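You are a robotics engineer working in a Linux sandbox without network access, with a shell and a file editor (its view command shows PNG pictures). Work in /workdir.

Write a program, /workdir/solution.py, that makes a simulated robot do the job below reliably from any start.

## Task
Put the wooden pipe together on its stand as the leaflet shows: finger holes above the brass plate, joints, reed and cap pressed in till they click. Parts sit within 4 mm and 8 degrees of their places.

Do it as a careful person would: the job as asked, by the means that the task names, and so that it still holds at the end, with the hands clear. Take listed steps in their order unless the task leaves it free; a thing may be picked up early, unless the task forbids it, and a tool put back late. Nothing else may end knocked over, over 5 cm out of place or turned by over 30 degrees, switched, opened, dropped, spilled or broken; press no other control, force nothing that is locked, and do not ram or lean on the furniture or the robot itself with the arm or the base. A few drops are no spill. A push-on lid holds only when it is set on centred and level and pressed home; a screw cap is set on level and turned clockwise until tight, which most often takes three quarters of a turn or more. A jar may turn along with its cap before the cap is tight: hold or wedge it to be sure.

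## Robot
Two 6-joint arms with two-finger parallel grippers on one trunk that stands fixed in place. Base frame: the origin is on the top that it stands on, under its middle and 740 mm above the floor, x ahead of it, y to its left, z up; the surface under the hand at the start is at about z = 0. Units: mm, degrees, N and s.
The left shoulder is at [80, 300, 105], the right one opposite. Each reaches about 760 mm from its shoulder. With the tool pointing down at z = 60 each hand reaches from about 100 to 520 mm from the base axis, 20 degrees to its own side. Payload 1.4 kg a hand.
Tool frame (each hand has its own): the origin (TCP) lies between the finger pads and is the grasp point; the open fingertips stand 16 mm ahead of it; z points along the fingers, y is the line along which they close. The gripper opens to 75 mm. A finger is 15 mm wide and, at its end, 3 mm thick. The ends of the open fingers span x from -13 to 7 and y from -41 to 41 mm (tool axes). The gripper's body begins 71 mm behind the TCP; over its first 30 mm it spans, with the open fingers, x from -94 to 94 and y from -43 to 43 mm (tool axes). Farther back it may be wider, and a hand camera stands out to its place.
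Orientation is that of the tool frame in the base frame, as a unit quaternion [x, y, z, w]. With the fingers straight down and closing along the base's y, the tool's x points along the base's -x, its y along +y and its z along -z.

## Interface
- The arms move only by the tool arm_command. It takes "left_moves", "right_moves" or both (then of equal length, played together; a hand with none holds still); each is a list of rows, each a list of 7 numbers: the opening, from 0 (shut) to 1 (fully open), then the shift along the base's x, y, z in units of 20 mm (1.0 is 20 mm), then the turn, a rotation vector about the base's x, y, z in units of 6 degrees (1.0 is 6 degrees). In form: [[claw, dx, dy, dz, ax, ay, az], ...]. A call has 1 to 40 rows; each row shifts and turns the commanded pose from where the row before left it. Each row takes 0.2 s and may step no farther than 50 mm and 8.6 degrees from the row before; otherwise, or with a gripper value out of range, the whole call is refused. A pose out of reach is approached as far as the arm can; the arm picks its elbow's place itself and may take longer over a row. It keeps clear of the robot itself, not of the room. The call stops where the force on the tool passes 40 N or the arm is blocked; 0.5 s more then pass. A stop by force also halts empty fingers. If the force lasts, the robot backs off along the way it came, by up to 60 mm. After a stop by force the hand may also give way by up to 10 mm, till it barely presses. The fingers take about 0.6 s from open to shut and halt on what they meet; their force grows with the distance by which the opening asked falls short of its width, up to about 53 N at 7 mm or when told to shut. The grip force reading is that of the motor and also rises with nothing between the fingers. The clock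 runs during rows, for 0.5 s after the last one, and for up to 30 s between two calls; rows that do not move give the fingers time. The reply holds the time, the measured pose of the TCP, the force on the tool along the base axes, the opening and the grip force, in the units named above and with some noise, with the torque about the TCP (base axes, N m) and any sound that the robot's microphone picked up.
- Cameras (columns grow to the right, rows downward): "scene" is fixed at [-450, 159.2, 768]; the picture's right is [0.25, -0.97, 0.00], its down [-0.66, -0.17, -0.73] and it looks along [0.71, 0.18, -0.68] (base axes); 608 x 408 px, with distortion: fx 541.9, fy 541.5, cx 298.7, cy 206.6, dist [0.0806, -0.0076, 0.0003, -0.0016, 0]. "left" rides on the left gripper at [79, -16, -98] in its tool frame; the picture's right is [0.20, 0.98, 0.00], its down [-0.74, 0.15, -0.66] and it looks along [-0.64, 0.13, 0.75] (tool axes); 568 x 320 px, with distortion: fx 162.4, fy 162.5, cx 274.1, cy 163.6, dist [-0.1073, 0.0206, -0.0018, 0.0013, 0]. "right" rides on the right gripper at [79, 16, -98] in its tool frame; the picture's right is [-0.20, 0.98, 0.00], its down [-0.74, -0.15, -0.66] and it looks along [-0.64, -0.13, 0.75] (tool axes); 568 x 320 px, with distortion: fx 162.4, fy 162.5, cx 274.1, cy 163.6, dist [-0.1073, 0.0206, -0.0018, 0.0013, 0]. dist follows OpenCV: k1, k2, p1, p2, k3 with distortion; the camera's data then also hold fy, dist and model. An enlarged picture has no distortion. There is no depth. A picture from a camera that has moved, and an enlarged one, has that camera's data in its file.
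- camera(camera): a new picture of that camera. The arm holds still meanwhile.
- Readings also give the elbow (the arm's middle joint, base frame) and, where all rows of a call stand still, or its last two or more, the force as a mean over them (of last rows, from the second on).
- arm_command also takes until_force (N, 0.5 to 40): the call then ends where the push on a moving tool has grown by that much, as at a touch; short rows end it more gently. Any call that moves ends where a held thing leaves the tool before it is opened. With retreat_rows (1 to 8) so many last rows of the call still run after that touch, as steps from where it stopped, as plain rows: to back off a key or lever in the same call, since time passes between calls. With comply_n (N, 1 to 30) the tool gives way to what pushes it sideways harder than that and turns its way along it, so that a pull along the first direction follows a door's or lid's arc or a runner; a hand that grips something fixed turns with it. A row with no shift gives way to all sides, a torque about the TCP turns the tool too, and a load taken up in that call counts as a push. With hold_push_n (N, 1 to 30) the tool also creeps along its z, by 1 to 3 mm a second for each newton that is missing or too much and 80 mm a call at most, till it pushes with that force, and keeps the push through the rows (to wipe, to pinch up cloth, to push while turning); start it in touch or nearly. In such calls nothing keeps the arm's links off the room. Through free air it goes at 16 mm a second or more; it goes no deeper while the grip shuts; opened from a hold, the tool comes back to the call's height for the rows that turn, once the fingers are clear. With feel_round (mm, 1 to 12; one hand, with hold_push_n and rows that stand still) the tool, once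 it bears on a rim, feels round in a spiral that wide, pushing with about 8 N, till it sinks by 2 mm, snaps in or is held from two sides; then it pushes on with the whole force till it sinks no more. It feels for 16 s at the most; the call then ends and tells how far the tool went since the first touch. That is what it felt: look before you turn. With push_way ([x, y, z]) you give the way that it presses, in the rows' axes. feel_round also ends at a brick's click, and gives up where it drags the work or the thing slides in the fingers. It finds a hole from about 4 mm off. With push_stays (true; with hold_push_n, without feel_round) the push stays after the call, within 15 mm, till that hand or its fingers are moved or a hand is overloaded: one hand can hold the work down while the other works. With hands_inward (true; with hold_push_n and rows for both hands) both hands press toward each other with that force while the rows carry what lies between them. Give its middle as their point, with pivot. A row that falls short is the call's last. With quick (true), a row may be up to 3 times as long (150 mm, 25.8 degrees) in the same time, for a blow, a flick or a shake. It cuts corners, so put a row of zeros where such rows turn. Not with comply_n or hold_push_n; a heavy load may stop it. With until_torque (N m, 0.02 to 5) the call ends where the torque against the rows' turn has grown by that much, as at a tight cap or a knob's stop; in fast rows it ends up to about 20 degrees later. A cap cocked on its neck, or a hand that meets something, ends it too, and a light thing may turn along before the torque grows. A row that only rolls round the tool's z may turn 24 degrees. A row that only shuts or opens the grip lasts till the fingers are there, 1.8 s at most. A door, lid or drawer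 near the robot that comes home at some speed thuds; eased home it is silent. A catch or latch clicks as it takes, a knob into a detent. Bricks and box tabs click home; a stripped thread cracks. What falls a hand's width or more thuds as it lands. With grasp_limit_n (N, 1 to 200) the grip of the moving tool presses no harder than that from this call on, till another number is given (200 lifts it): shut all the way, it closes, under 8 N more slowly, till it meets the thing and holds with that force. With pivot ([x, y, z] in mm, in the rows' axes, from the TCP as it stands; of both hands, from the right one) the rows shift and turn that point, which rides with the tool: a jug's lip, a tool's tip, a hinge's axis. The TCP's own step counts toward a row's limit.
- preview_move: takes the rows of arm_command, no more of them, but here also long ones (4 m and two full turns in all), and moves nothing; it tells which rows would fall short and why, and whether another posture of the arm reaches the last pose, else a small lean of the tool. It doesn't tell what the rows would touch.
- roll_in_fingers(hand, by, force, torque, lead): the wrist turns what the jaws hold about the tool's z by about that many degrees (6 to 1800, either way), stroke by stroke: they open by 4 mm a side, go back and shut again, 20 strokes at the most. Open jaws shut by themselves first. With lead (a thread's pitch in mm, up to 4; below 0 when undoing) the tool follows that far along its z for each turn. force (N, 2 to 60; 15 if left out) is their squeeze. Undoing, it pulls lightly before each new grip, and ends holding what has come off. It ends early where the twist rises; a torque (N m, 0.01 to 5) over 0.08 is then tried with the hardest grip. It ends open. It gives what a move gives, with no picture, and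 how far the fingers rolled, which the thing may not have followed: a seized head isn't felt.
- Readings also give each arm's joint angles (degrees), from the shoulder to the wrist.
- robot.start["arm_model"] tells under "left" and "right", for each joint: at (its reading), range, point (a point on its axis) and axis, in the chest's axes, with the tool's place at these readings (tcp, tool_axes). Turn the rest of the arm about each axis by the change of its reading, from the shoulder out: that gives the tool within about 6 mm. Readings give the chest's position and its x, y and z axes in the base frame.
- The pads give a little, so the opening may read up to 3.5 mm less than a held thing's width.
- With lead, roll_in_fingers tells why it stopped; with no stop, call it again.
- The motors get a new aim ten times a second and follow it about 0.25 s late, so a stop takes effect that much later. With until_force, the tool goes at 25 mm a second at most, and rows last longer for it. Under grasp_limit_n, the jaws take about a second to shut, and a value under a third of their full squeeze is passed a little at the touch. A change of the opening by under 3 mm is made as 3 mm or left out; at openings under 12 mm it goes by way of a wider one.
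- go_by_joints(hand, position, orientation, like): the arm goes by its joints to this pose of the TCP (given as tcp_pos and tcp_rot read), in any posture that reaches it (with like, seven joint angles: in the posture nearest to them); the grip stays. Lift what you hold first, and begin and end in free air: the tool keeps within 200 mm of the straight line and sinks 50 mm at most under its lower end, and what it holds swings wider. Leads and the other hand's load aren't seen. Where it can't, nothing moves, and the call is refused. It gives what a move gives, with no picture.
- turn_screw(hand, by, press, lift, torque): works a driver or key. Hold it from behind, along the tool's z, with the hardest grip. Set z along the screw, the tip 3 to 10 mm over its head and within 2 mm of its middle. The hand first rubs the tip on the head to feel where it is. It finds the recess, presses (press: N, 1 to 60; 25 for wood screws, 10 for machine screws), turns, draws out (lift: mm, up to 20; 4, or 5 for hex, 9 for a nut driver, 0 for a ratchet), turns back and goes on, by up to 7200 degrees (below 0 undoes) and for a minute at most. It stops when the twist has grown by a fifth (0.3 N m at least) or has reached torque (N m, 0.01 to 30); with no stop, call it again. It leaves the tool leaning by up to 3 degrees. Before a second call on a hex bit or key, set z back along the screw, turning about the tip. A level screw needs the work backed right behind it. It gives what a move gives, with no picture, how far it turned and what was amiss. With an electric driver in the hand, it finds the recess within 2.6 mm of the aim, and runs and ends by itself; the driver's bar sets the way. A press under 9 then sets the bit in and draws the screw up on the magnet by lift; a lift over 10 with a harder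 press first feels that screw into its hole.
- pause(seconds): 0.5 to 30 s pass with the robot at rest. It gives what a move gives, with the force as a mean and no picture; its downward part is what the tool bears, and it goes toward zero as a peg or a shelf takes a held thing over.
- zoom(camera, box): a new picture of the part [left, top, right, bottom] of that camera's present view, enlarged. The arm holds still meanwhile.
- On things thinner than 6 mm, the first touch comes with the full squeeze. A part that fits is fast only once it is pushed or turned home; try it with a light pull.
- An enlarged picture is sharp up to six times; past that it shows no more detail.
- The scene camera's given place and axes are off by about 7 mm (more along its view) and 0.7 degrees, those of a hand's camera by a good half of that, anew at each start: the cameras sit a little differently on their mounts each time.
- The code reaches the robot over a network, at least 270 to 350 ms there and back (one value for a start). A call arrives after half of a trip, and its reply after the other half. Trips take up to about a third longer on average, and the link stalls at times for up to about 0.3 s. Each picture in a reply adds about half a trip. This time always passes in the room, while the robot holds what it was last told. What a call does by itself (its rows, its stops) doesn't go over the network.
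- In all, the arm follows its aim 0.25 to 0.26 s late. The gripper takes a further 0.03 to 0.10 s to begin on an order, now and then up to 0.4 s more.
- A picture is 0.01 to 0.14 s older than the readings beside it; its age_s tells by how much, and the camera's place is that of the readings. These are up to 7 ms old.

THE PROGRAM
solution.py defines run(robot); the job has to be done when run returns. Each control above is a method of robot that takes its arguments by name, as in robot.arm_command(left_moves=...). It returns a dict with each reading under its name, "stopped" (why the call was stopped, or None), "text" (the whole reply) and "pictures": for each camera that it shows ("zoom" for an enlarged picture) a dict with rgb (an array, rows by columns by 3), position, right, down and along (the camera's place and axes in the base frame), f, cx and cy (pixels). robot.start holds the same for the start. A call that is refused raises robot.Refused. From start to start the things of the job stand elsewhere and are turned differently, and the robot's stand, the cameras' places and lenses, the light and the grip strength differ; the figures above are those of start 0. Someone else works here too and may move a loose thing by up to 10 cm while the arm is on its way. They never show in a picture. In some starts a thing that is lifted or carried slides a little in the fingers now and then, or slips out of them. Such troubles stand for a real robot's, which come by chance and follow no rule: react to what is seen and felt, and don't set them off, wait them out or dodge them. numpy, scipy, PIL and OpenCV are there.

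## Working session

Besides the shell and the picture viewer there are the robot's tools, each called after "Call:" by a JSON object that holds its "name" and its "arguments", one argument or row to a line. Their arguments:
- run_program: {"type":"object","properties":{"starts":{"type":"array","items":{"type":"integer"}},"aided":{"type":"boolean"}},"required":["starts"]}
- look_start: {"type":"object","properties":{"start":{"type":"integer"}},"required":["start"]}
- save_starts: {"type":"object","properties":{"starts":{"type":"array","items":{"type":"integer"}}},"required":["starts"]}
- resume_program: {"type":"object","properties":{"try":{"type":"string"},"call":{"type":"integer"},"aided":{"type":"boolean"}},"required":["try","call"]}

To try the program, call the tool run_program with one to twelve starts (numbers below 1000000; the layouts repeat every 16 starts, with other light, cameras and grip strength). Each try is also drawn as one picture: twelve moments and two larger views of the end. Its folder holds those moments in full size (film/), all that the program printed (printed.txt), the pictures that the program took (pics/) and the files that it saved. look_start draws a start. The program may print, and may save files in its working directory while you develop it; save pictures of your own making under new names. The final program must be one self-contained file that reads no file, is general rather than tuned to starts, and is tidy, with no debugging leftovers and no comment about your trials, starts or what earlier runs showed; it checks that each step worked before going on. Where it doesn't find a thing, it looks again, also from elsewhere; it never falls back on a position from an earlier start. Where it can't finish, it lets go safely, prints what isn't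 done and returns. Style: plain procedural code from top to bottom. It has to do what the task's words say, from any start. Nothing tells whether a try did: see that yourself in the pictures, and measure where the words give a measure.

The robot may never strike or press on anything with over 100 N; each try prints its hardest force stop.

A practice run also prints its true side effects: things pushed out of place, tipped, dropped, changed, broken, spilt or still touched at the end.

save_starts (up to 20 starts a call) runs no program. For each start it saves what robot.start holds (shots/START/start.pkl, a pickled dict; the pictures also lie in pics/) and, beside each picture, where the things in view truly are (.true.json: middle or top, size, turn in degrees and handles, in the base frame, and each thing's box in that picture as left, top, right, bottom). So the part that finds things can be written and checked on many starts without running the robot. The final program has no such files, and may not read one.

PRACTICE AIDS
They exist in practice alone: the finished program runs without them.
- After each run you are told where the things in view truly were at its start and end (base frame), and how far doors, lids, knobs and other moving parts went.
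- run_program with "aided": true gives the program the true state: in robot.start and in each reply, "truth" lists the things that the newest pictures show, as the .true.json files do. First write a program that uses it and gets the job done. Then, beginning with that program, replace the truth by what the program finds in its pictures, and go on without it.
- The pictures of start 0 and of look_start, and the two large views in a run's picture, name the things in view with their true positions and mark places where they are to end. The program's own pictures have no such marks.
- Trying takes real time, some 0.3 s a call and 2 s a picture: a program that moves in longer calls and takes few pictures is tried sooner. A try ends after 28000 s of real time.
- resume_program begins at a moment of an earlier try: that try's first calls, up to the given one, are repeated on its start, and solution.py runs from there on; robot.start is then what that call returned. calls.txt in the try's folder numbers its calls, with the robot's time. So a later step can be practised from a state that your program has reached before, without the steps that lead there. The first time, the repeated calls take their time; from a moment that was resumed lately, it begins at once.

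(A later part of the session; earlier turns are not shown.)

```bash
cd /workdir && ls && wc -l src/*.py && cat src/a_head.py src/b_shapes.py src/c_arm.py
```

```text
__pycache__
calib0.py
calib1.py
calib2.py
calib3.py
calib4.py
calib5.py
calib6.py
dev.py
ed.py
harness.py
kin.py
mont.py
pics
pipe.py
runs
shape.py
shape2.py
shape3.py
shots
show.py
solution.py
src
start0
stiff1.py
t_base.py
t_boot.py
t_cal.py
t_col.py
t_d.py
t_det.py
t_e.py
t_h.py
t_j.py
t_k.py
t_lay.py
t_map.py
t_p.py
t_plan.py
t_r.py
t_sc.py
t_t.py
t_util.py
t_v1.py
t_v2.py
t_v3.py
t_x.py
t_x2.py
tmp
vis.py
  102 src/a_head.py
  153 src/b_shapes.py
  127 src/c_arm.py
   88 src/d_outline.py
  144 src/e_picture.py
   77 src/f_estimate.py
  101 src/g_find.py
  103 src/h_paths.py
  113 src/i_moves.py
  153 src/j_look.py
  139 src/k_close.py
  142 src/l_grasp.py
  275 src/m_fit.py
   57 src/z_run.py
 1774 total
"""Put the wooden pipe together on its stand.

The things are found by their colours and outlines. Every outline that is seen
also refines a model of how the arm and the cameras differ from their readings,
and all moves are planned in that corrected frame (z = 0 is the table).
Units: mm, degrees, N. Poses are 4 x 4 matrices; most helpers take stacks of them.
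"""
from types import SimpleNamespace

import cv2
import numpy as np
from scipy.sparse.csgraph import dijkstra
from scipy.spatial import ConvexHull
from scipy.spatial.transform import Rotation

X, Y, Z = 0, 1, 2
UP = np.array([0.0, 0.0, 1.0])


# ---------------------------------------------------------------- geometry

def unit(v):
    return v / np.maximum(np.linalg.norm(v, axis=-1, keepdims=True), 1e-9)


def flip(matrix):
    return np.swapaxes(matrix, -1, -2)


def wrap(angle, period=360):
    return (angle + period / 2) % period - period / 2


def bearing(v):
    return np.degrees(np.arctan2(v[..., 1], v[..., 0]))


def pose(rotation, place):
    place = np.asarray(place, float)
    out = np.zeros(np.broadcast_shapes(rotation.shape[:-2], place.shape[:-1]) + (4, 4))
    out[..., :3, :3], out[..., :3, 3], out[..., 3, 3] = rotation, place, 1
    return out


def shift(x, y, z):
    return pose(np.eye(3), np.stack(np.broadcast_arrays(x, y, z), -1))


def turn(axis, angle):
    c, s = np.cos(np.radians(angle)), np.sin(np.radians(angle))
    i, j = (axis + 1) % 3, (axis + 2) % 3
    out = np.zeros(np.shape(angle) + (4, 4)) + np.eye(4)
    out[..., i, i], out[..., i, j], out[..., j, i], out[..., j, j] = c, -s, s, c
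    return out


def inverse(T):
    back = flip(T[..., :3, :3])
    return pose(back, -(back @ T[..., :3, 3:])[..., 0])


def carry(T, points):
    """Points of the frame T in its parent frame."""
    return np.asarray(points, float) @ flip(T[..., :3, :3]) + T[..., None, :3, 3]


def moved(T, twist):
    """T shifted by twist[:3] and turned about its own origin by twist[3:]."""
    twist = np.asarray(twist, float)
    spin = Rotation.from_rotvec(twist[..., 3:], degrees=True).as_matrix()
    return pose(spin @ T[..., :3, :3], T[..., :3, 3] + twist[..., :3])


def gap(T, start):
    """The twist that moves start to T."""
    spin = Rotation.from_matrix(T[..., :3, :3] @ flip(start[..., :3, :3])).as_rotvec(degrees=True)
    return np.concatenate([T[..., :3, 3] - start[..., :3, 3], spin], -1)


def lever(offset):
    """Maps a twist about a point to the same twist about that point plus offset."""
    out = np.zeros(offset.shape[:-1] + (6, 6)) + np.eye(6)
    out[..., :3, 3:] = np.radians(flip(np.cross(np.eye(3), offset[..., None, :])))
    return out


def axes_of(T):
    """Maps a twist in the axes of T to its parent's axes."""
    out = np.zeros(T.shape[:-2] + (6, 6))
    out[..., :3, :3] = out[..., 3:, 3:] = T[..., :3, :3]
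    return out


def grid(*values):
    return [a.ravel() for a in np.meshgrid(*values, indexing="ij")]


def ring(radius, height, count=12):
    angle = np.arange(count) * 2 * np.pi / count
    return np.c_[radius * np.cos(angle), radius * np.sin(angle), np.full(count, height)]


# ---------------------------------------------------------------- the things

def lathe(*profile):
    """A turned solid, from its (radius, height) profile, walked anticlockwise."""
    profile = np.array(profile, float)
    walls = ConvexHull(np.r_[profile, profile * [-1, 1]]).equations
    return {"profile": profile, "walls": walls[walls[:, 0] > -1e-6]}


def block(corners):
    """A convex solid. A ridge holds its two ends and the planes that meet in it."""
    hull = ConvexHull(np.array(corners, float))
    planes = hull.equations
    ridges = [np.r_[hull.points[np.delete(face, k)].ravel(), planes[i], planes[j]]
              for i, face in enumerate(hull.simplices) for k, j in enumerate(hull.neighbors[i])
              if j > i and planes[i, :3] @ planes[j, :3] < 0.9999]
    return {"planes": np.unique(planes.round(6), axis=0), "ridges": np.array(ridges)}


def mirrored(*corners):
    return [(i * x, j * y, z) for x, y, z in corners for i in (1, -1) for j in (1, -1)]


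def slab(x, y, height, bevel):
    levels = [(bevel, bevel, 0), (0, bevel, bevel), (bevel, 0, bevel)]
    levels += [(u, v, height - h) for u, v, h in levels]
    return block(mirrored(*[(x - u, y - v, h) for u, v, h in levels]))


def mark(*corners):
    """The border of a patch on a top face."""
    return {"border": np.array(corners + corners[:1], float)}


def stem(low, high, count=5):
    return np.linspace([0, 0, low], [0, 0, high], count)


def patch(xs, ys, z):
    return np.column_stack(grid(xs, ys, [z]))


def lying(middle, height, tilt=90):
    return shift(0, 0, height) @ turn(Y, tilt) @ shift(0, 0, -middle)


def frame_of(x, y, z):
    return np.array([(x * i, y * j, z) for i in (-1, -0.5, 0, 0.5, 1) for j in (-1, -0.5, 0, 0.5, 1)
                     if max(abs(i), abs(j)) == 1])


def shape(solids, paint, halo, rests):
    """paint: points that show a colour from any side; halo: points just outside;
    rests: the ways it can stand or lie over the origin."""
    corners = np.concatenate([
        np.concatenate([ring(r, h, 6) for r, h in solid["profile"] if r > 0]) if "profile" in solid
        else np.linspace(solid["ridges"][:, :3], solid["ridges"][:, 3:6], 5).reshape(-1, 3)
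        for solid in solids if "border" not in solid])
    middle = (corners.min(0) + corners.max(0)) / 2
    return SimpleNamespace(solids=solids, paint=paint, halo=halo, rests=rests, corners=corners, middle=middle,
                           size=np.linalg.norm(corners - middle, axis=1).max(), height=corners[:, 2].max(),
                           turned=all("profile" in solid for solid in solids))


def sleeve(radius, *heights):
    return np.concatenate([ring(radius, h, 6) for h in heights])


def on_board(us, vs, out=0):
    """Points of the leaflet's sloping board, across it and up it."""
    return carry(shift(0, -94.5, 0) @ turn(X, 60), patch(us, vs, out))


# Mean and spread of brightness, redness and yellowness, against the table's.
COLOURS = {
    "table": ((-0.1, 0, 0), (0.3, 0.04, 0.045)), "white": ((0.28, -0.14, -0.18), (0.25, 0.05, 0.06)),
    "stone": ((0, -0.16, -0.25), (0.25, 0.05, 0.06)), "brass": ((-0.4, 0.09, 0.62), (0.55, 0.13, 0.27)),
    "cherry": ((-0.05, 0.12, 0.15), (0.25, 0.05, 0.06)), "boxwood": ((-0.05, 0.02, 0.29), (0.45, 0.08, 0.13)),
    "steel": ((-0.2, -0.11, -0.13), (0.55, 0.06, 0.08)), "red": ((-0.6, 0.8, 0.1), (0.5, 0.3, 0.2)),
    "green": ((-1.1, -0.45, 0.22), (0.5, 0.25, 0.15)), "cane": ((0.15, -0.05, 0.05), (0.3, 0.05, 0.07)),
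    "black": ((-1.2, -0.1, -0.17), (0.45, 0.07, 0.1))}
STANDING = np.eye(4)
SHAPES = {
    "leaflet": shape(
        [block(np.r_[on_board([-211, 211], [0, 299]), on_board([-211, 211], [3, 299], -1.5)])],
        [("white", on_board([-195, -120, -40, 40, 120, 195], [12, 130, 255]))],
        np.r_[patch([-180, -90, 0, 90, 180], [-116], 0), on_board([-232, 232], [15, 50])], [STANDING]),
    "stand": shape(
        [slab(60, 60, 22, 1.9), lathe((0, 22), (8.2, 22), (8.2, 67), (6.2, 69), (0, 69)),
         mark((-35, -57, 22.5), (35, -57, 22.5), (35, -44, 22.5), (-35, -44, 22.5))],
        [("stone", np.r_[patch([-48, 48], [-48, 0, 48], 22), patch([-24, 24], [-24, 24, 48], 22)]),
         ("brass", patch([-22, 0, 22], [-50.5], 22))],
        frame_of(76, 76, 11), [STANDING]),
    "rack": shape(
        [slab(85, 28, 24, 1)],
        [("cherry", patch([-78, -32, 32, 78], [-18, 0, 18], 24))],
        np.r_[frame_of(100, 45, 12), patch([-98, 98], [-12, 12], 24)], [STANDING]),
    "bell": shape(
        [lathe((0, 0), (35.1, 0), (35.1, 2.3), (29.1, 8.9), (22.8, 15.4), (17.4, 26.1), (16.5, 36.3), (16.5, 45.7),
               (16.7, 52), (13.2, 52), (13.2, 64), (10.3, 64), (10.3, 40), (0, 40))],
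        [("boxwood", np.r_[ring(22, 8, 6), stem(15, 40, 3)])], np.r_[ring(45, 4), ring(27, 45, 6)],
        [STANDING, lying(32, 23.1, 109.5)]),
    "wide ferrule": shape(
        [lathe((14.15, 0), (17, 0), (17, 11.8), (14.15, 11.8))],
        [("steel", np.r_[ring(15.5, 11, 8), ring(15.5, 5, 8)])], ring(25, 6), [STANDING]),
    "thick joint": shape(
        [lathe((0, 0), (6.25, 0), (8.7, 2.9), (8.7, 17.4), (16, 17.4), (16, 20.8), (14.4, 26.4), (12.95, 86.5),
               (13.55, 95), (10.55, 95), (10.55, 107), (8.2, 107), (8.2, 80), (0, 80))],
        [("boxwood", stem(30, 98, 7)), ("red", stem(7, 9, 1))], sleeve(22, 20, 55, 90),
        [lying(53.5, 15, 91), STANDING]),
    "narrow ferrule": shape(
        [lathe((11.6, 0), (14.5, 0), (14.5, 11.8), (11.6, 11.8))],
        [("brass", np.r_[ring(13, 11, 8), ring(13, 5, 8)])], ring(22, 6), [STANDING]),
    "slim joint": shape(
        [lathe((0, 0), (4.5, 0), (6.7, 2.9), (6.7, 17.4), (13.5, 17.4), (13.5, 20.8), (12.2, 25.8), (11, 86.3),
               (11.7, 95), (8, 95), (8, 107), (4, 107), (4, 90), (0, 90))],
        [("boxwood", stem(30, 98, 7))], sleeve(20, 40, 65, 90), [shift(0, 0, 7), lying(53.5, 12.7, 91)]),
    "reed": shape(
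        [lathe((0, 0), (2.6, 0), (2.6, 13), (4.6, 13), (4.8, 20), (4, 26), (0, 26)),
         block(mirrored((3, 2.5, 26), (5.6, 1.2, 35), (6, 0.4, 43)))],
        [("green", stem(17, 21, 2)), ("cane", stem(34, 38, 1))], sleeve(13, 20, 36),
        [shift(0, 0, 11), lying(21.5, 4.8) @ turn(Z, 90)]),
    "cap": shape(
        [lathe((0, 45), (8.4, 45), (8.4, 1.1), (9.3, 0), (12.05, 0), (11.9, 47.5), (8.55, 53), (0, 53))],
        [("black", stem(8, 45))], np.r_[sleeve(20, 10, 43), stem(-14, 67, 2)], [lying(26.5, 12), STANDING]),
}
RACKED = ("slim joint", "reed")
# Turns after which a thing has nearly the same outline.
TWINS = {"stand": turn(Z, np.arange(0, 360, 90)), "reed": turn(Z, np.arange(0, 180, 30)),
         "cap": np.array([STANDING, shift(0, 0, 53) @ turn(X, 180)])}
# Radius and height of each finger hole. They face a joint's -y, as the plate does the stand's.
HOLES = {"thick joint": [(14.1, 40), (13.6, 60), (13.1, 79)], "slim joint": [(12, 34), (11.7, 50), (11.4, 66), (11.1, 81)]}


def step(on, seat, entry, clicks):
    """A part goes on another: it meets it at the height entry and is home at seat."""
    return SimpleNamespace(on=on, seat=seat, entry=entry, clicks=clicks)


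def hold(width, heights, pinch=(-2, 5), squeeze=60):
    """The fingers take a thing at one of the heights, where it has that width, with their point pinch (x, z)."""
    return SimpleNamespace(width=width, heights=heights, pinch=pinch, squeeze=squeeze)


STEPS = {
    "bell": step("stand", 24, 69, False), "wide ferrule": step("bell", 52, 64, False),
    "thick joint": step("bell", 46.6, 64, True), "narrow ferrule": step("thick joint", 95, 107, False),
    "slim joint": step("thick joint", 89.6, 107, True), "reed": step("slim joint", 94, 107, True),
    "cap": step("slim joint", 95, 137, True)}
HOLDS = {
    "stand": hold(16.4, [54]), "bell": hold(33, [42]), "wide ferrule": hold(34, [8], (1, 11.5), 30),
    "thick joint": hold(27, [42, 56, 70, 82]), "narrow ferrule": hold(29, [8], (1, 11.5), 30),
    "slim joint": hold(23, [42, 58, 74]), "reed": hold(9.5, [21], (1, 12.5), 30), "cap": hold(24, [24, 34])}
# ---------------------------------------------------------------- the arm

# Joints: yaw, shoulder, elbow, wrist pitch, wrist swing, roll.
LINKS = [((0, 0, 0), Z), ((20, 0, 0), Y), ((0, 0, 264), Y), ((-60, 0, 245), Y), ((-0.7, 0, 73.7), X), ((0, 0, 0), Z)]
HAND = (44.5, 0, 166.6)
LOW = np.array([-148, -88, 2, -88, -88, -118])
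HIGH = np.array([148, 118, 175, 88, 88, 118])
STIFFNESS = np.array([300, 300, 370, 11, 11, 11])  # N m per radian
FLEX = 0.45  # mm per N that the links bend, unseen by the readings

# What is calibrated, with what to expect of it: joint offsets (6), shoulder gain and
# sag of three joints (4), then twists of the arm's base, the hand camera and the scene camera.
ERRORS, ERROR_SPREAD = np.array([
    (0, 0.7), (0.3, 0.6), (-0.9, 0.9), (0, 3), (0, 2), (0, 2.6), (0.45, 0.25), (0.18, 0.1), (0.17, 0.12), (0.58, 0.15),
    (0, 10), (0, 4), (-2.5, 3.5), (-0.2, 0.35), (-0.75, 0.4), (0, 0.05),
    *[(0, 3.5)] * 3, *[(0, 0.35)] * 3, *[(0, 7)] * 3, *[(0, 0.6)] * 3]).T
BENDS, BASE, MOUNT, SCENE = slice(0, 10), slice(10, 16), slice(16, 22), slice(22, 28)


def frames(joints, base):
    """The frames of the six links and of the tool."""
    out = [base]
    for j, (offset, axis) in enumerate(LINKS):
        out.append(out[-1] @ shift(*offset) @ turn(axis, joints[..., j]))
    return np.stack(out[1:] + [out[-1] @ shift(*HAND)], -3)


def solve_joints(tool, base):
    """Joint angles that give a tool pose; nan where it is too far away."""
    wrist = inverse(base) @ tool @ inverse(shift(*HAND))
    yaw = bearing(wrist[..., :3, 3])
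    wrist = shift(-20, 0, 0) @ turn(Z, -yaw) @ wrist
    pitch = np.degrees(np.arctan2(wrist[..., 0, 2], wrist[..., 2, 2])) % 360
    swing = -np.degrees(np.arcsin(np.clip(wrist[..., 1, 2], -1, 1)))
    roll = bearing((turn(X, -swing) @ turn(Y, -pitch) @ wrist)[..., 0])
    reach = wrist[..., :3, 3] - turn(Y, pitch)[..., :3, :3] @ LINKS[4][0]
    upper, fore = LINKS[2][0][2], np.hypot(60, 245)
    cosine = ((reach ** 2).sum(-1) - upper ** 2 - fore ** 2) / (2 * upper * fore)
    bend = np.arccos(np.where(np.abs(cosine) < 1, cosine, np.nan))
    shoulder = np.degrees(np.arctan2(reach[..., 0], reach[..., 2])
                          - np.arctan2(fore * np.sin(bend), upper + fore * np.cos(bend)))
    elbow = np.degrees(bend + np.arctan2(60, 245))
    return np.stack([yaw, shoulder, elbow, pitch - shoulder - elbow, swing, roll], -1)


def leeway(joints):
    """Degrees to the nearest joint limit."""
    return np.nan_to_num(np.minimum(joints - LOW, HIGH - joints).min(-1), nan=-99)


def wrist_radius(joints):
    """The wrist's distance from the arm's upright axis. Near that axis the readings are poor."""
    return np.linalg.norm(frames(joints, np.eye(4))[..., 4, :2, 3], axis=-1)


def joint_twists(chain, point):
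    """How a degree of each joint moves the hand about a point (one column for each joint)."""
    axes = np.stack([chain[..., j, :3, axis] for j, (_, axis) in enumerate(LINKS)], -2)
    arms = point[..., None, :] - chain[..., :6, :3, 3]
    return flip(np.concatenate([np.radians(np.cross(axes, arms)), axes], -1))


def bend_terms(joints):
    """Maps the calibration's first ten values to the error of each joint."""
    chain = frames(joints, np.eye(4))
    elbow, wrist, swing = (chain[..., j, :3, 3] for j in (2, 3, 4))
    weights = [(1.0, (elbow + wrist) / 2), (0.45, (wrist + swing) / 2), (0.9, swing + 50 * chain[..., 5, :3, 2])]
    terms = np.zeros(joints.shape + (10,)) + np.eye(6, 10)
    terms[..., 1, 6] = np.radians(joints[..., 1] + 10)
    for k, j in enumerate((2, 3, 4)):
        moment = sum(np.cross(at - chain[..., j, :3, 3], -mass * UP) for mass, at in weights[k:])
        terms[..., j, 7 + k] = (moment * chain[..., j, :3, LINKS[j][1]]).sum(-1) / 100
    return terms


def true_frames(w, joints):
    return frames(joints + bend_terms(joints) @ w.errors[BENDS], moved(w.base, w.errors[BASE]))


def true_tool(w, joints):
    return true_frames(w, joints)[..., -1, :, :]


def joints_for(w, tool):
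    """The joint readings at which the tool truly has this pose."""
    true = joints = solve_joints(tool, moved(w.base, w.errors[BASE]))
    for _ in range(2):
        joints = true - bend_terms(joints) @ w.errors[BENDS]
    return joints


def aim(azimuth, tilt):
    """The tool leaning from straight down toward an azimuth, with the fingers closing level."""
    return turn(Z, azimuth) @ turn(Y, 180 - tilt)


def beads(start, end, count):
    return np.linspace(start, end, count)


# The robot as balls (x, y, z, radius): one finger when shut, the gripper, and the links.
FINGER = np.concatenate([beads((7 - r, r, z, r), (x + r, r, z, r), count) for x, z, r, count in (
    (-9, 13.5, 2.5, 3), (-12, 8, 3, 3), (-17, 1, 4, 3), (-23, -8, 5.5, 3), (-33, -19, 7.5, 3),
    (-46, -32, 10.5, 3), (-66, -45, 14, 3), (-96, -62, 18, 4))])
GRIPPER = np.r_[
    np.c_[patch([-80, -46, -12], [-24, 24], -90), np.full(6, 22)],
    beads((-44.5, 0, -110, 34), (-44.5, 0, -170, 38), 3), beads((0, 0, -120, 8), (60, 0, -108, 8), 5)]
FOREARM = np.r_[beads((0, 0, 0, 48), (-60, 0, 60, 40), 2), beads((-60, 0, 105, 32), (-60, 0, 245, 38), 4)]
UPPER_ARM = beads((0, 0, 0, 45), (0, 0, 220, 38), 6)
WRIST = np.array([(0, 0, 35, 38), (0, 0, 74, 42), (-35, 0, 74, 40)])


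def placed(T, balls):
    centres = carry(T, balls[:, :3])
    return np.concatenate([centres, np.broadcast_to(balls[:, 3:], centres.shape[:-1] + (1,))], -1)


def finger_balls(opening):
    finger = FINGER + [0, opening / 2, 0, 0]
    return np.r_[finger, finger * [1, -1, 1, 1]]


def body_balls(w, chain):
    """Gripper, camera, wrist, forearm and upper arm."""
    gripper = np.r_[GRIPPER, [[*w.mount[:3, 3] + [6, 0, -7], 21]]]
    parts = ((6, gripper), (3, WRIST), (2, FOREARM), (1, UPPER_ARM))
    return np.concatenate([placed(chain[..., j, :, :], balls) for j, balls in parts], -2)
```

```bash
cd /workdir && cat src/h_paths.py src/i_moves.py src/j_look.py
```

```text
# ---------------------------------------------------------------- keeping clear

MAST = [lathe((0, 0), (50, 0), (50, 110), (0, 110)),
        block(np.r_[ring(28, 100), ring(150, 700) - [105, 0, 0]])]
PEDESTAL = [lathe((0, -105), (50, -105), (50, 40), (0, 40)), block(mirrored((40, 104, -105), (40, 104, -90)))]
EASEL = [block(np.r_[on_board([-212, 212], [0, 300], 2), patch([-212, 212], [100], 0), patch([-212, 212], [100], 262)]),
         block(np.r_[patch([-2000, 2000], [130, 900], -50), patch([-2000, 2000], [130, 900], 1500)])]
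TIPS = np.tile(FINGER[:, 2] > -12, 2)


def room(solids, T, balls):
    """The gap between each ball and the nearest of these solids."""
    at = (balls[..., :3] - T[:3, 3]) @ T[:3, :3]
    gaps = [np.full(at.shape[:-1], np.inf)]
    for solid in solids:
        if "walls" in solid:
            side = np.stack([np.hypot(at[..., 0], at[..., 1]), at[..., 2]], -1)
            gaps.append((side @ solid["walls"][:, :2].T + solid["walls"][:, 2]).max(-1))
        elif "planes" in solid:
            gaps.append((at @ solid["planes"][:, :3].T + solid["planes"][:, 3]).max(-1))
    return np.min(gaps, 0) - balls[..., 3]


def room_about(w, balls, but=()):
    """The gap between each ball and the things on the table, the mast and the other arm."""
    gaps = np.minimum(room(MAST, np.eye(4), balls), room([w.idle_box], np.eye(4), balls))
    for name in w.things:
        spot, form = spot_of(w, name), SHAPES[name]
        if name == "leaflet":
            gaps = np.minimum(gaps, room(EASEL, spot.pose, balls))
        elif name not in but and not spot.held:
            apart = np.linalg.norm(balls[..., :3] - carry(spot.pose, [form.middle])[0], axis=-1)
            near = apart < form.size + balls[..., 3] + 40
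            gaps[near] = np.minimum(gaps[near], room(form.solids, spot.pose, balls[near]))
    return gaps


def clearance(w, joints, opening):
    """For a row of postures, the room of the fingertips and of all the rest."""
    chain = true_frames(w, joints)
    parts = [finger_balls(opening)]
    for name in w.things:
        if spot_of(w, name).held:
            corners = carry(spot_of(w, name).pose, SHAPES[name].corners)
            parts.append(np.c_[corners, np.ones(len(corners))])
    balls = np.concatenate([placed(chain[:, -1], np.concatenate(parts)), body_balls(w, chain)], 1)
    gaps = room_about(w, balls)
    upper, hand = len(UPPER_ARM), len(UPPER_ARM) + len(FOREARM)
    gaps[:, :-upper] = np.minimum(gaps[:, :-upper], balls[:, :-upper, 2] - balls[:, :-upper, 3] - w.floor)
    own = balls[:, :-hand]
    shoulder = (own[..., :3] - chain[:, 1, None, :3, 3]) @ chain[:, 1, :3, :3]
    shoulder[..., 2] -= np.clip(shoulder[..., 2], 0, 240)
    gaps[:, :-hand] = np.min([gaps[:, :-hand], room(PEDESTAL, w.base, own),
                              np.linalg.norm(shoulder, axis=-1) - 38 - own[..., 3]], 0)
    tips = np.r_[TIPS, np.zeros(gaps.shape[1] - len(TIPS), bool)]
    return gaps[:, tips].min(1), np.minimum(gaps[:, ~tips].min(1), wrist_radius(joints) / 3 - 8)


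def route(w, goal, margin):
    """Postures from the present one to goal that keep clear, by a lazily checked road map; or None."""
    ends = np.array([w.joints, goal])
    weights = np.array([1, 1, 0.8, 0.5, 0.4, 0.25])
    tight = np.minimum(*clearance(w, ends, w.opening)) - 1

    def free(joints):
        away = np.linalg.norm((joints[:, None] - ends) * weights, axis=2)
        return np.minimum(*clearance(w, joints, w.opening)) > np.minimum(margin, (tight + margin / 10 * away).min(1))

    def free_line(a, b):
        return free(np.linspace(a, b, int(np.linalg.norm((b - a) * weights) / 1.5) + 3)[1:-1]).all()

    if free_line(*ends):
        return list(ends)
    share = np.clip(w.random.uniform(-0.4, 1.4, (400, 1)), 0, 1)
    tools = true_tool(w, ends[0] + share * (ends[1] - ends[0]))
    lifts = w.random.normal([0, 0, 90, 0, 0, 0], [50, 50, 60, 10, 10, 10], (400, 6)) * w.random.uniform(0.3, 1.2, (400, 1))
    lifted = joints_for(w, moved(tools, lifts))
    tucked = (ends[0] + share * (ends[1] - ends[0])) * [1, 0.3, 0.3, 0.3, 0.5, 1] + [0, -20, 55, 30, 0, 0]
    nodes = np.r_[lifted, tucked + w.random.normal(0, 15, (400, 6))]
    nodes = w.random.permutation(nodes[leeway(nodes) > 2])
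    nodes = np.r_[ends, nodes[free(nodes)][:150]]
    costs = np.linalg.norm((nodes[:, None] - nodes) * weights, axis=2) ** 1.5 + 25
    checked = set()
    for _ in range(400):
        came_from = dijkstra(costs, indices=0, return_predecessors=True)[1]
        if came_from[1] < 0:
            break
        path = [1]
        while path[0]:
            path.insert(0, came_from[path[0]])
        for a, b in zip(path, path[1:]):
            if (a, b) not in checked and not free_line(nodes[a], nodes[b]):
                costs[a, b] = costs[b, a] = 0
                break
            checked.add((a, b))
        else:
            kept = [0]
            while kept[-1] < len(path) - 1:
                i = kept[-1]
                kept.append(next(j for j in range(len(path) - 1, i, -1)
                                 if j == i + 1 or free_line(nodes[path[i]], nodes[path[j]])))
            return [nodes[path[i]] for i in kept]
    return None
# ---------------------------------------------------------------- moving

MOST_LEAD = np.array([9, 9, 9, 2.5, 2.5, 2.5])  # how far the aim may lie off to make up for friction


def tool_read(reply, hand):
    return pose(Rotation.from_quat(reply[hand + "_tcp_rot"]).as_matrix(), reply[hand + "_tcp_pos"])


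def take_reading(w, reply):
    w.read = tool_read(reply, w.hand)
    w.joints = solve_joints(w.read, w.base)
    w.opening, w.force = reply[w.hand + "_width"], np.array(reply[w.hand + "_ft_force"])
    if any(sound in reply["text"].partition("heard")[2] for sound in ("snap", "click")):
        w.clicked.add(w.part)
    for line in reply["text"].split("\n"):  #DEV
        if line and not line.startswith(("left", "right", "chest", "t:", "stops so")): dbg('TEXT', line[:200])  #DEV


def as_read(w, joints):
    return frames(joints, w.base)[..., -1, :, :]


def lag(w):
    return np.clip(gap(w.aimed, w.read), -MOST_LEAD, MOST_LEAD)


def rows_for(w, aims, stride):
    """Rows that lead the commanded pose through these poses."""
    rows = []
    for before, after in zip([w.aimed, *aims], aims):
        step = gap(after, before)
        count = int(max(np.linalg.norm(step[:3]) / stride, np.linalg.norm(step[3:]) / 8)) + 1
        rows += [[w.claw, *(step[:3] / 20 / count).tolist(), *(step[3:] / 6 / count).tolist()]] * count
    return rows


def command(w, postures, stride=45, lead=np.zeros(6), **options):
    """Moves through joint postures; false if the arm was stopped or fell short."""
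    aims = moved(as_read(w, np.array(postures)), lead)
    rows, w.aimed = rows_for(w, aims, stride), aims[-1]
    for first in range(0, len(rows), 40):
        reply = w.robot.arm_command(**{w.hand + "_moves": rows[first:first + 40]}, **options)
        take_reading(w, reply)
        if reply["stopped"] or "out of reach" in reply["text"]:
            w.aimed = w.read
            return False
    return True


def set_fingers(w, opening, **options):
    w.claw = float(np.clip(opening / 75, 0, 1))
    command(w, [w.joints] * 2, lead=gap(w.aimed, as_read(w, w.joints)), **options)


def travel(w, goal):
    """Goes to a posture by a clear way; false if there is none or the arm does not get there."""
    if leeway(goal) < 0:
        return False
    for margin in w.margin * np.array([1, 0.7, 0.4]):
        path = route(w, goal, margin)
        if path is None:
            continue
        postures = []
        for a, b in zip(path, path[1:]):
            tools = as_read(w, np.linspace(a, b, 9))
            steps = gap(tools[1:], tools[:-1]).reshape(8, 2, 3)
            count = int(np.linalg.norm(steps, axis=2).max(0) @ [8 / 40, 8 / 14] * (w.margin / margin) ** 0.5) + 2
            share = np.linspace(0, 1, count + 1)[1:, None]
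            postures += list(a + (b - a) * (share + share * share * (3 - 2 * share)) / 2)
        rows = rows_for(w, as_read(w, np.array(postures)), 45)
        if "fall short" not in w.robot.preview_move(**{w.hand + "_moves": rows[:40]})["text"]:
            if not command(w, postures):
                break
            if wrist_radius(np.array(path)).min() < 80:  # the hand creeps on after passing near the arm's axis
                take_reading(w, w.robot.pause(seconds=2))
            return True
    w.refused.append(goal)
    return False


def straight(w, tool, stride=8, **options):
    """Moves the tool straight to a true pose."""
    start = true_tool(w, w.joints)
    step = gap(tool, start)
    count = int(max(np.linalg.norm(step[:3]) / stride, np.linalg.norm(step[3:]) / 4)) + 1
    postures = joints_for(w, moved(start, np.linspace(0, 1, count + 1)[1:, None] * step))
    return leeway(postures).min() > -1 and command(w, postures, lead=0.8 * lag(w), **options)


def home_in(w, tool, tolerance=0.7, tries=4):
    """Takes out what friction leaves between the tool and its goal."""
    goal = joints_for(w, tool)
    wish = as_read(w, goal)
    for _ in range(tries):
        if np.linalg.norm(gap(wish, w.read)[:3]) < tolerance:
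            break
        command(w, [goal], lead=np.clip(gap(w.aimed, wish) + 0.7 * gap(wish, w.read), -MOST_LEAD, MOST_LEAD))


def reach(w, tool, stride=8, tolerance=0.7):
    """Goes straight and exactly to a tool pose."""
    done = straight(w, tool, stride)
    if done:
        home_in(w, tool, tolerance)
    return done


def deflection(w, joints, force):
    """How far each joint's aim has to lie off for the tool to push with this force."""
    chain = frames(joints, w.base)
    torques = np.degrees(force @ joint_twists(chain, chain[..., -1, :3, 3])[..., :3, :]) / 1000
    return np.degrees(torques / STIFFNESS)
# ---------------------------------------------------------------- looking

ON_TABLE = (60, 60, 0.3, 0.4, 0.4, 30)
IN_HAND = (3, 0.4, 3, 1, 5, 1)
ON_PIPE = (3, 3, 3, 2, 2, 5)
WIDE_VIEW = np.array([[-1.1, -1.05, 1], [1.1, -1.05, 1], [-1.1, 0.1, 1], [1.1, 0.1, 1]])


def picture(w, points=None, camera=None):
    """An enlarged picture round some points, by default from the hand and of the table before it."""
    camera = camera or w.hand
    lens = w.lenses[camera]
    size = np.array(lens["rgb"].shape[1::-1], float)
    if points is None and camera == "scene":
        box = [0, 0, *size]
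    else:
        rays = WIDE_VIEW if points is None else carry(inverse(camera_of(w, w.joints, camera != "scene")), points)
        rays = np.clip(rays[:, :2] / np.maximum(rays[:, 2:], 1), -1.5, 1.5)
        square = (rays ** 2).sum(1, keepdims=True)
        uv = rays * (1 + square * (lens["dist"][0] + square * lens["dist"][1])) * lens["f"] + [lens["cx"], lens["cy"]]
        half = size / 2 * np.clip(((np.ptp(uv, axis=0) + 12 * (points is not None)) / size).max(), 1 / 6, 0.75)
        centre = np.clip((uv.min(0) + uv.max(0)) / 2, half, size - half)
        box = [*(centre - half), *(centre + half)]
    reply = w.robot.zoom(camera=camera, box=[round(float(v), 1) for v in box])
    return read_picture(w, reply["pictures"]["zoom"], camera != "scene")


def corners_of(w, name, border=0):
    corners = carry(place_of(w, name), SHAPES[name].corners)
    return corners + border * unit(corners - corners.mean(0))


def middle_of(w, name):
    return carry(place_of(w, name), [SHAPES[name].middle])[0]


def keep(w, name, fit):
    fit.spot = w.things[name]
    spot_of(w, name).views += 1
    w.sightings.append(fit)


def observe(w, pic, names=None):
    """Refines the estimate with the known things that show, and gives their names."""
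    seen = []
    for name in sorted(names or w.things, key=lambda name: -SHAPES[name].size):
        expected, spread = expect(w, pic, spot_of(w, name))
        if SHAPES[name].size * pic.focal < 12 * np.linalg.norm(expected[:3, 3]):
            continue
        fit = fit_outline(w, pic, name, expected, spread)
        if fit and fit.share > 0.25 and fit.score > 0.42 and fit.score + fit.grain > 0.72:
            keep(w, name, fit)
            seen.append(name)
            if np.trace(spread[:3, :3]) > 25:
                adjust(w)
    adjust(w)
    return seen


def discover(w, pic, names, centre, radius, dropped=False):
    """Notes those of the named things that are found in a picture."""
    for name in sorted(names, key=lambda name: -SHAPES[name].size):
        rests = SHAPES[name].rests
        if name in RACKED and not dropped:
            if "rack" not in w.things:
                continue
            fit = seek(w, pic, name, place_of(w, "rack")[:3, 3], 70, rests[:1])
        else:
            fit = seek(w, pic, name, centre, radius, rests if dropped else rests[:1])
        if fit: dbg('seek', name, fit.merit, fit.score, fit.grain, fit.colour, fit.share, fit.pose)  #DEV
        if fit and fit.merit > (1.1 if name in RACKED else 1.3) and fit.colour > 0.2:
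            note(w, name, fit.pose, ON_TABLE)
            keep(w, name, fit)
            adjust(w)


def go_look(w, target, distance, merit):
    """Brings the hand's camera about that far from a point, to the best place by merit(joints, camera)."""
    count, draw = 4000, w.random.uniform
    azimuth = bearing(target - w.base[:3, 3]) + draw(-110, 110, count)
    tools = aim(azimuth, draw(0, 80, count)) @ turn(Z, draw(-70, 70, count))
    rays = unit(np.c_[draw(-0.7, 0.7, count), draw(-0.65, -0.3, count), np.ones(count)])
    tools[:, :3, 3] = target - carry(tools @ w.mount, (rays * distance * draw(0.9, 1.3, (count, 1)))[:, None])[:, 0]
    joints = joints_for(w, tools)
    joints = joints[(leeway(joints) > 5) & (wrist_radius(joints) > 85)]
    cameras = camera_of(w, joints)
    score = merit(joints, cameras[:, :3, 3]) - 0.002 * np.abs(joints - w.joints).sum(1)
    order, tries = np.argsort(-score), 0
    for part in np.array_split(order, len(order) // 100 + 1):
        for k in part[np.minimum(*clearance(w, joints[part], w.opening)) > w.margin + 3]:
            line = np.linspace(cameras[k, :3, 3], target, 12)[:-1]
            apart = np.linalg.norm(line - target, axis=1) > 70
            if (room_about(w, np.c_[line, np.full(11, 12)][apart]) > 0).all():
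                if travel(w, joints[k]):
                    return True
                tries += 1
                if tries > 4:
                    return False
    return False


def news(w, name):
    """Merit of a view: how unsure the thing's pose in it is."""
    spot = spot_of(w, name)

    def merit(joints, _):
        by_errors, by_pose = predict(w, joints, True, spot.pose, False)[1:]
        by_errors = by_errors - by_pose @ spot.coupling
        weight = np.diag([3, 3, 1, 2, 2, 2])
        return np.linalg.slogdet(np.eye(6) + weight @ by_errors @ w.spread @ flip(by_errors) @ weight)[1] / 2

    return merit


def from_side(target, azimuth, elevation):
    """Merit of a view: how near it is to a direction."""
    wish = (turn(Z, azimuth) @ turn(Y, -elevation))[:3, 0]
    return lambda _, eyes: 4 * unit(eyes - target) @ wish


def search(w, names, centre, width, views, dropped=False):
    """Looks over the table, most of all within width of centre, till the named things are found."""
    cells = patch(*(np.arange(c - 620, c + 621, 40) for c in w.base[:2, 3]), 0)
    reach = np.linalg.norm(cells[:, :2] - w.base[:2, 3], axis=1)
    cells = cells[(reach < 620) & (reach > 70) & (room_about(w, np.c_[cells, np.zeros(len(cells))], w.things) > 0)]
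    need = 1 / (1 + (np.linalg.norm(cells[:, :2] - centre[:2], axis=1) / width) ** 4)
    nearby = np.linalg.norm(cells[:, None] - cells, axis=2) < 110
    for _ in range(views):
        missing = [name for name in names if name not in w.things]
        if not missing:
            break
        k = np.argmax(nearby @ need)
        target = place_of(w, "rack")[:3, 3] if set(missing) <= set(RACKED) and not dropped else cells[k]
        need[nearby[k]] *= 0.7
        if go_look(w, target, 280, from_side(target, w.random.uniform(0, 360), 75)):
            pic = picture(w)
            observe(w, pic)
            discover(w, pic, missing, w.base[:3, 3], 640, dropped)
            at = carry(inverse(camera_of(w, pic.joints)), cells)
            shown = within(pic, pixels(pic, at), 15) * sample(free_pixels(w, pic, None), pixels(pic, at))
            need *= 1 - 0.85 * shown * (np.linalg.norm(at, axis=1) < 430)
    return all(name in w.things for name in names)


def calibrate(w, views):
    """Looks at the stand from postures that tell most about the arm."""
    pics = []
    for _ in range(views):
        if go_look(w, middle_of(w, "stand"), 260, news(w, "stand")):
            pics.append(picture(w))
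            observe(w, pics[-1])
            discover(w, pics[-1], [name for name in SHAPES if name not in w.things], w.base[:3, 3], 640)
    choose_twin(w, "stand", pics)
```

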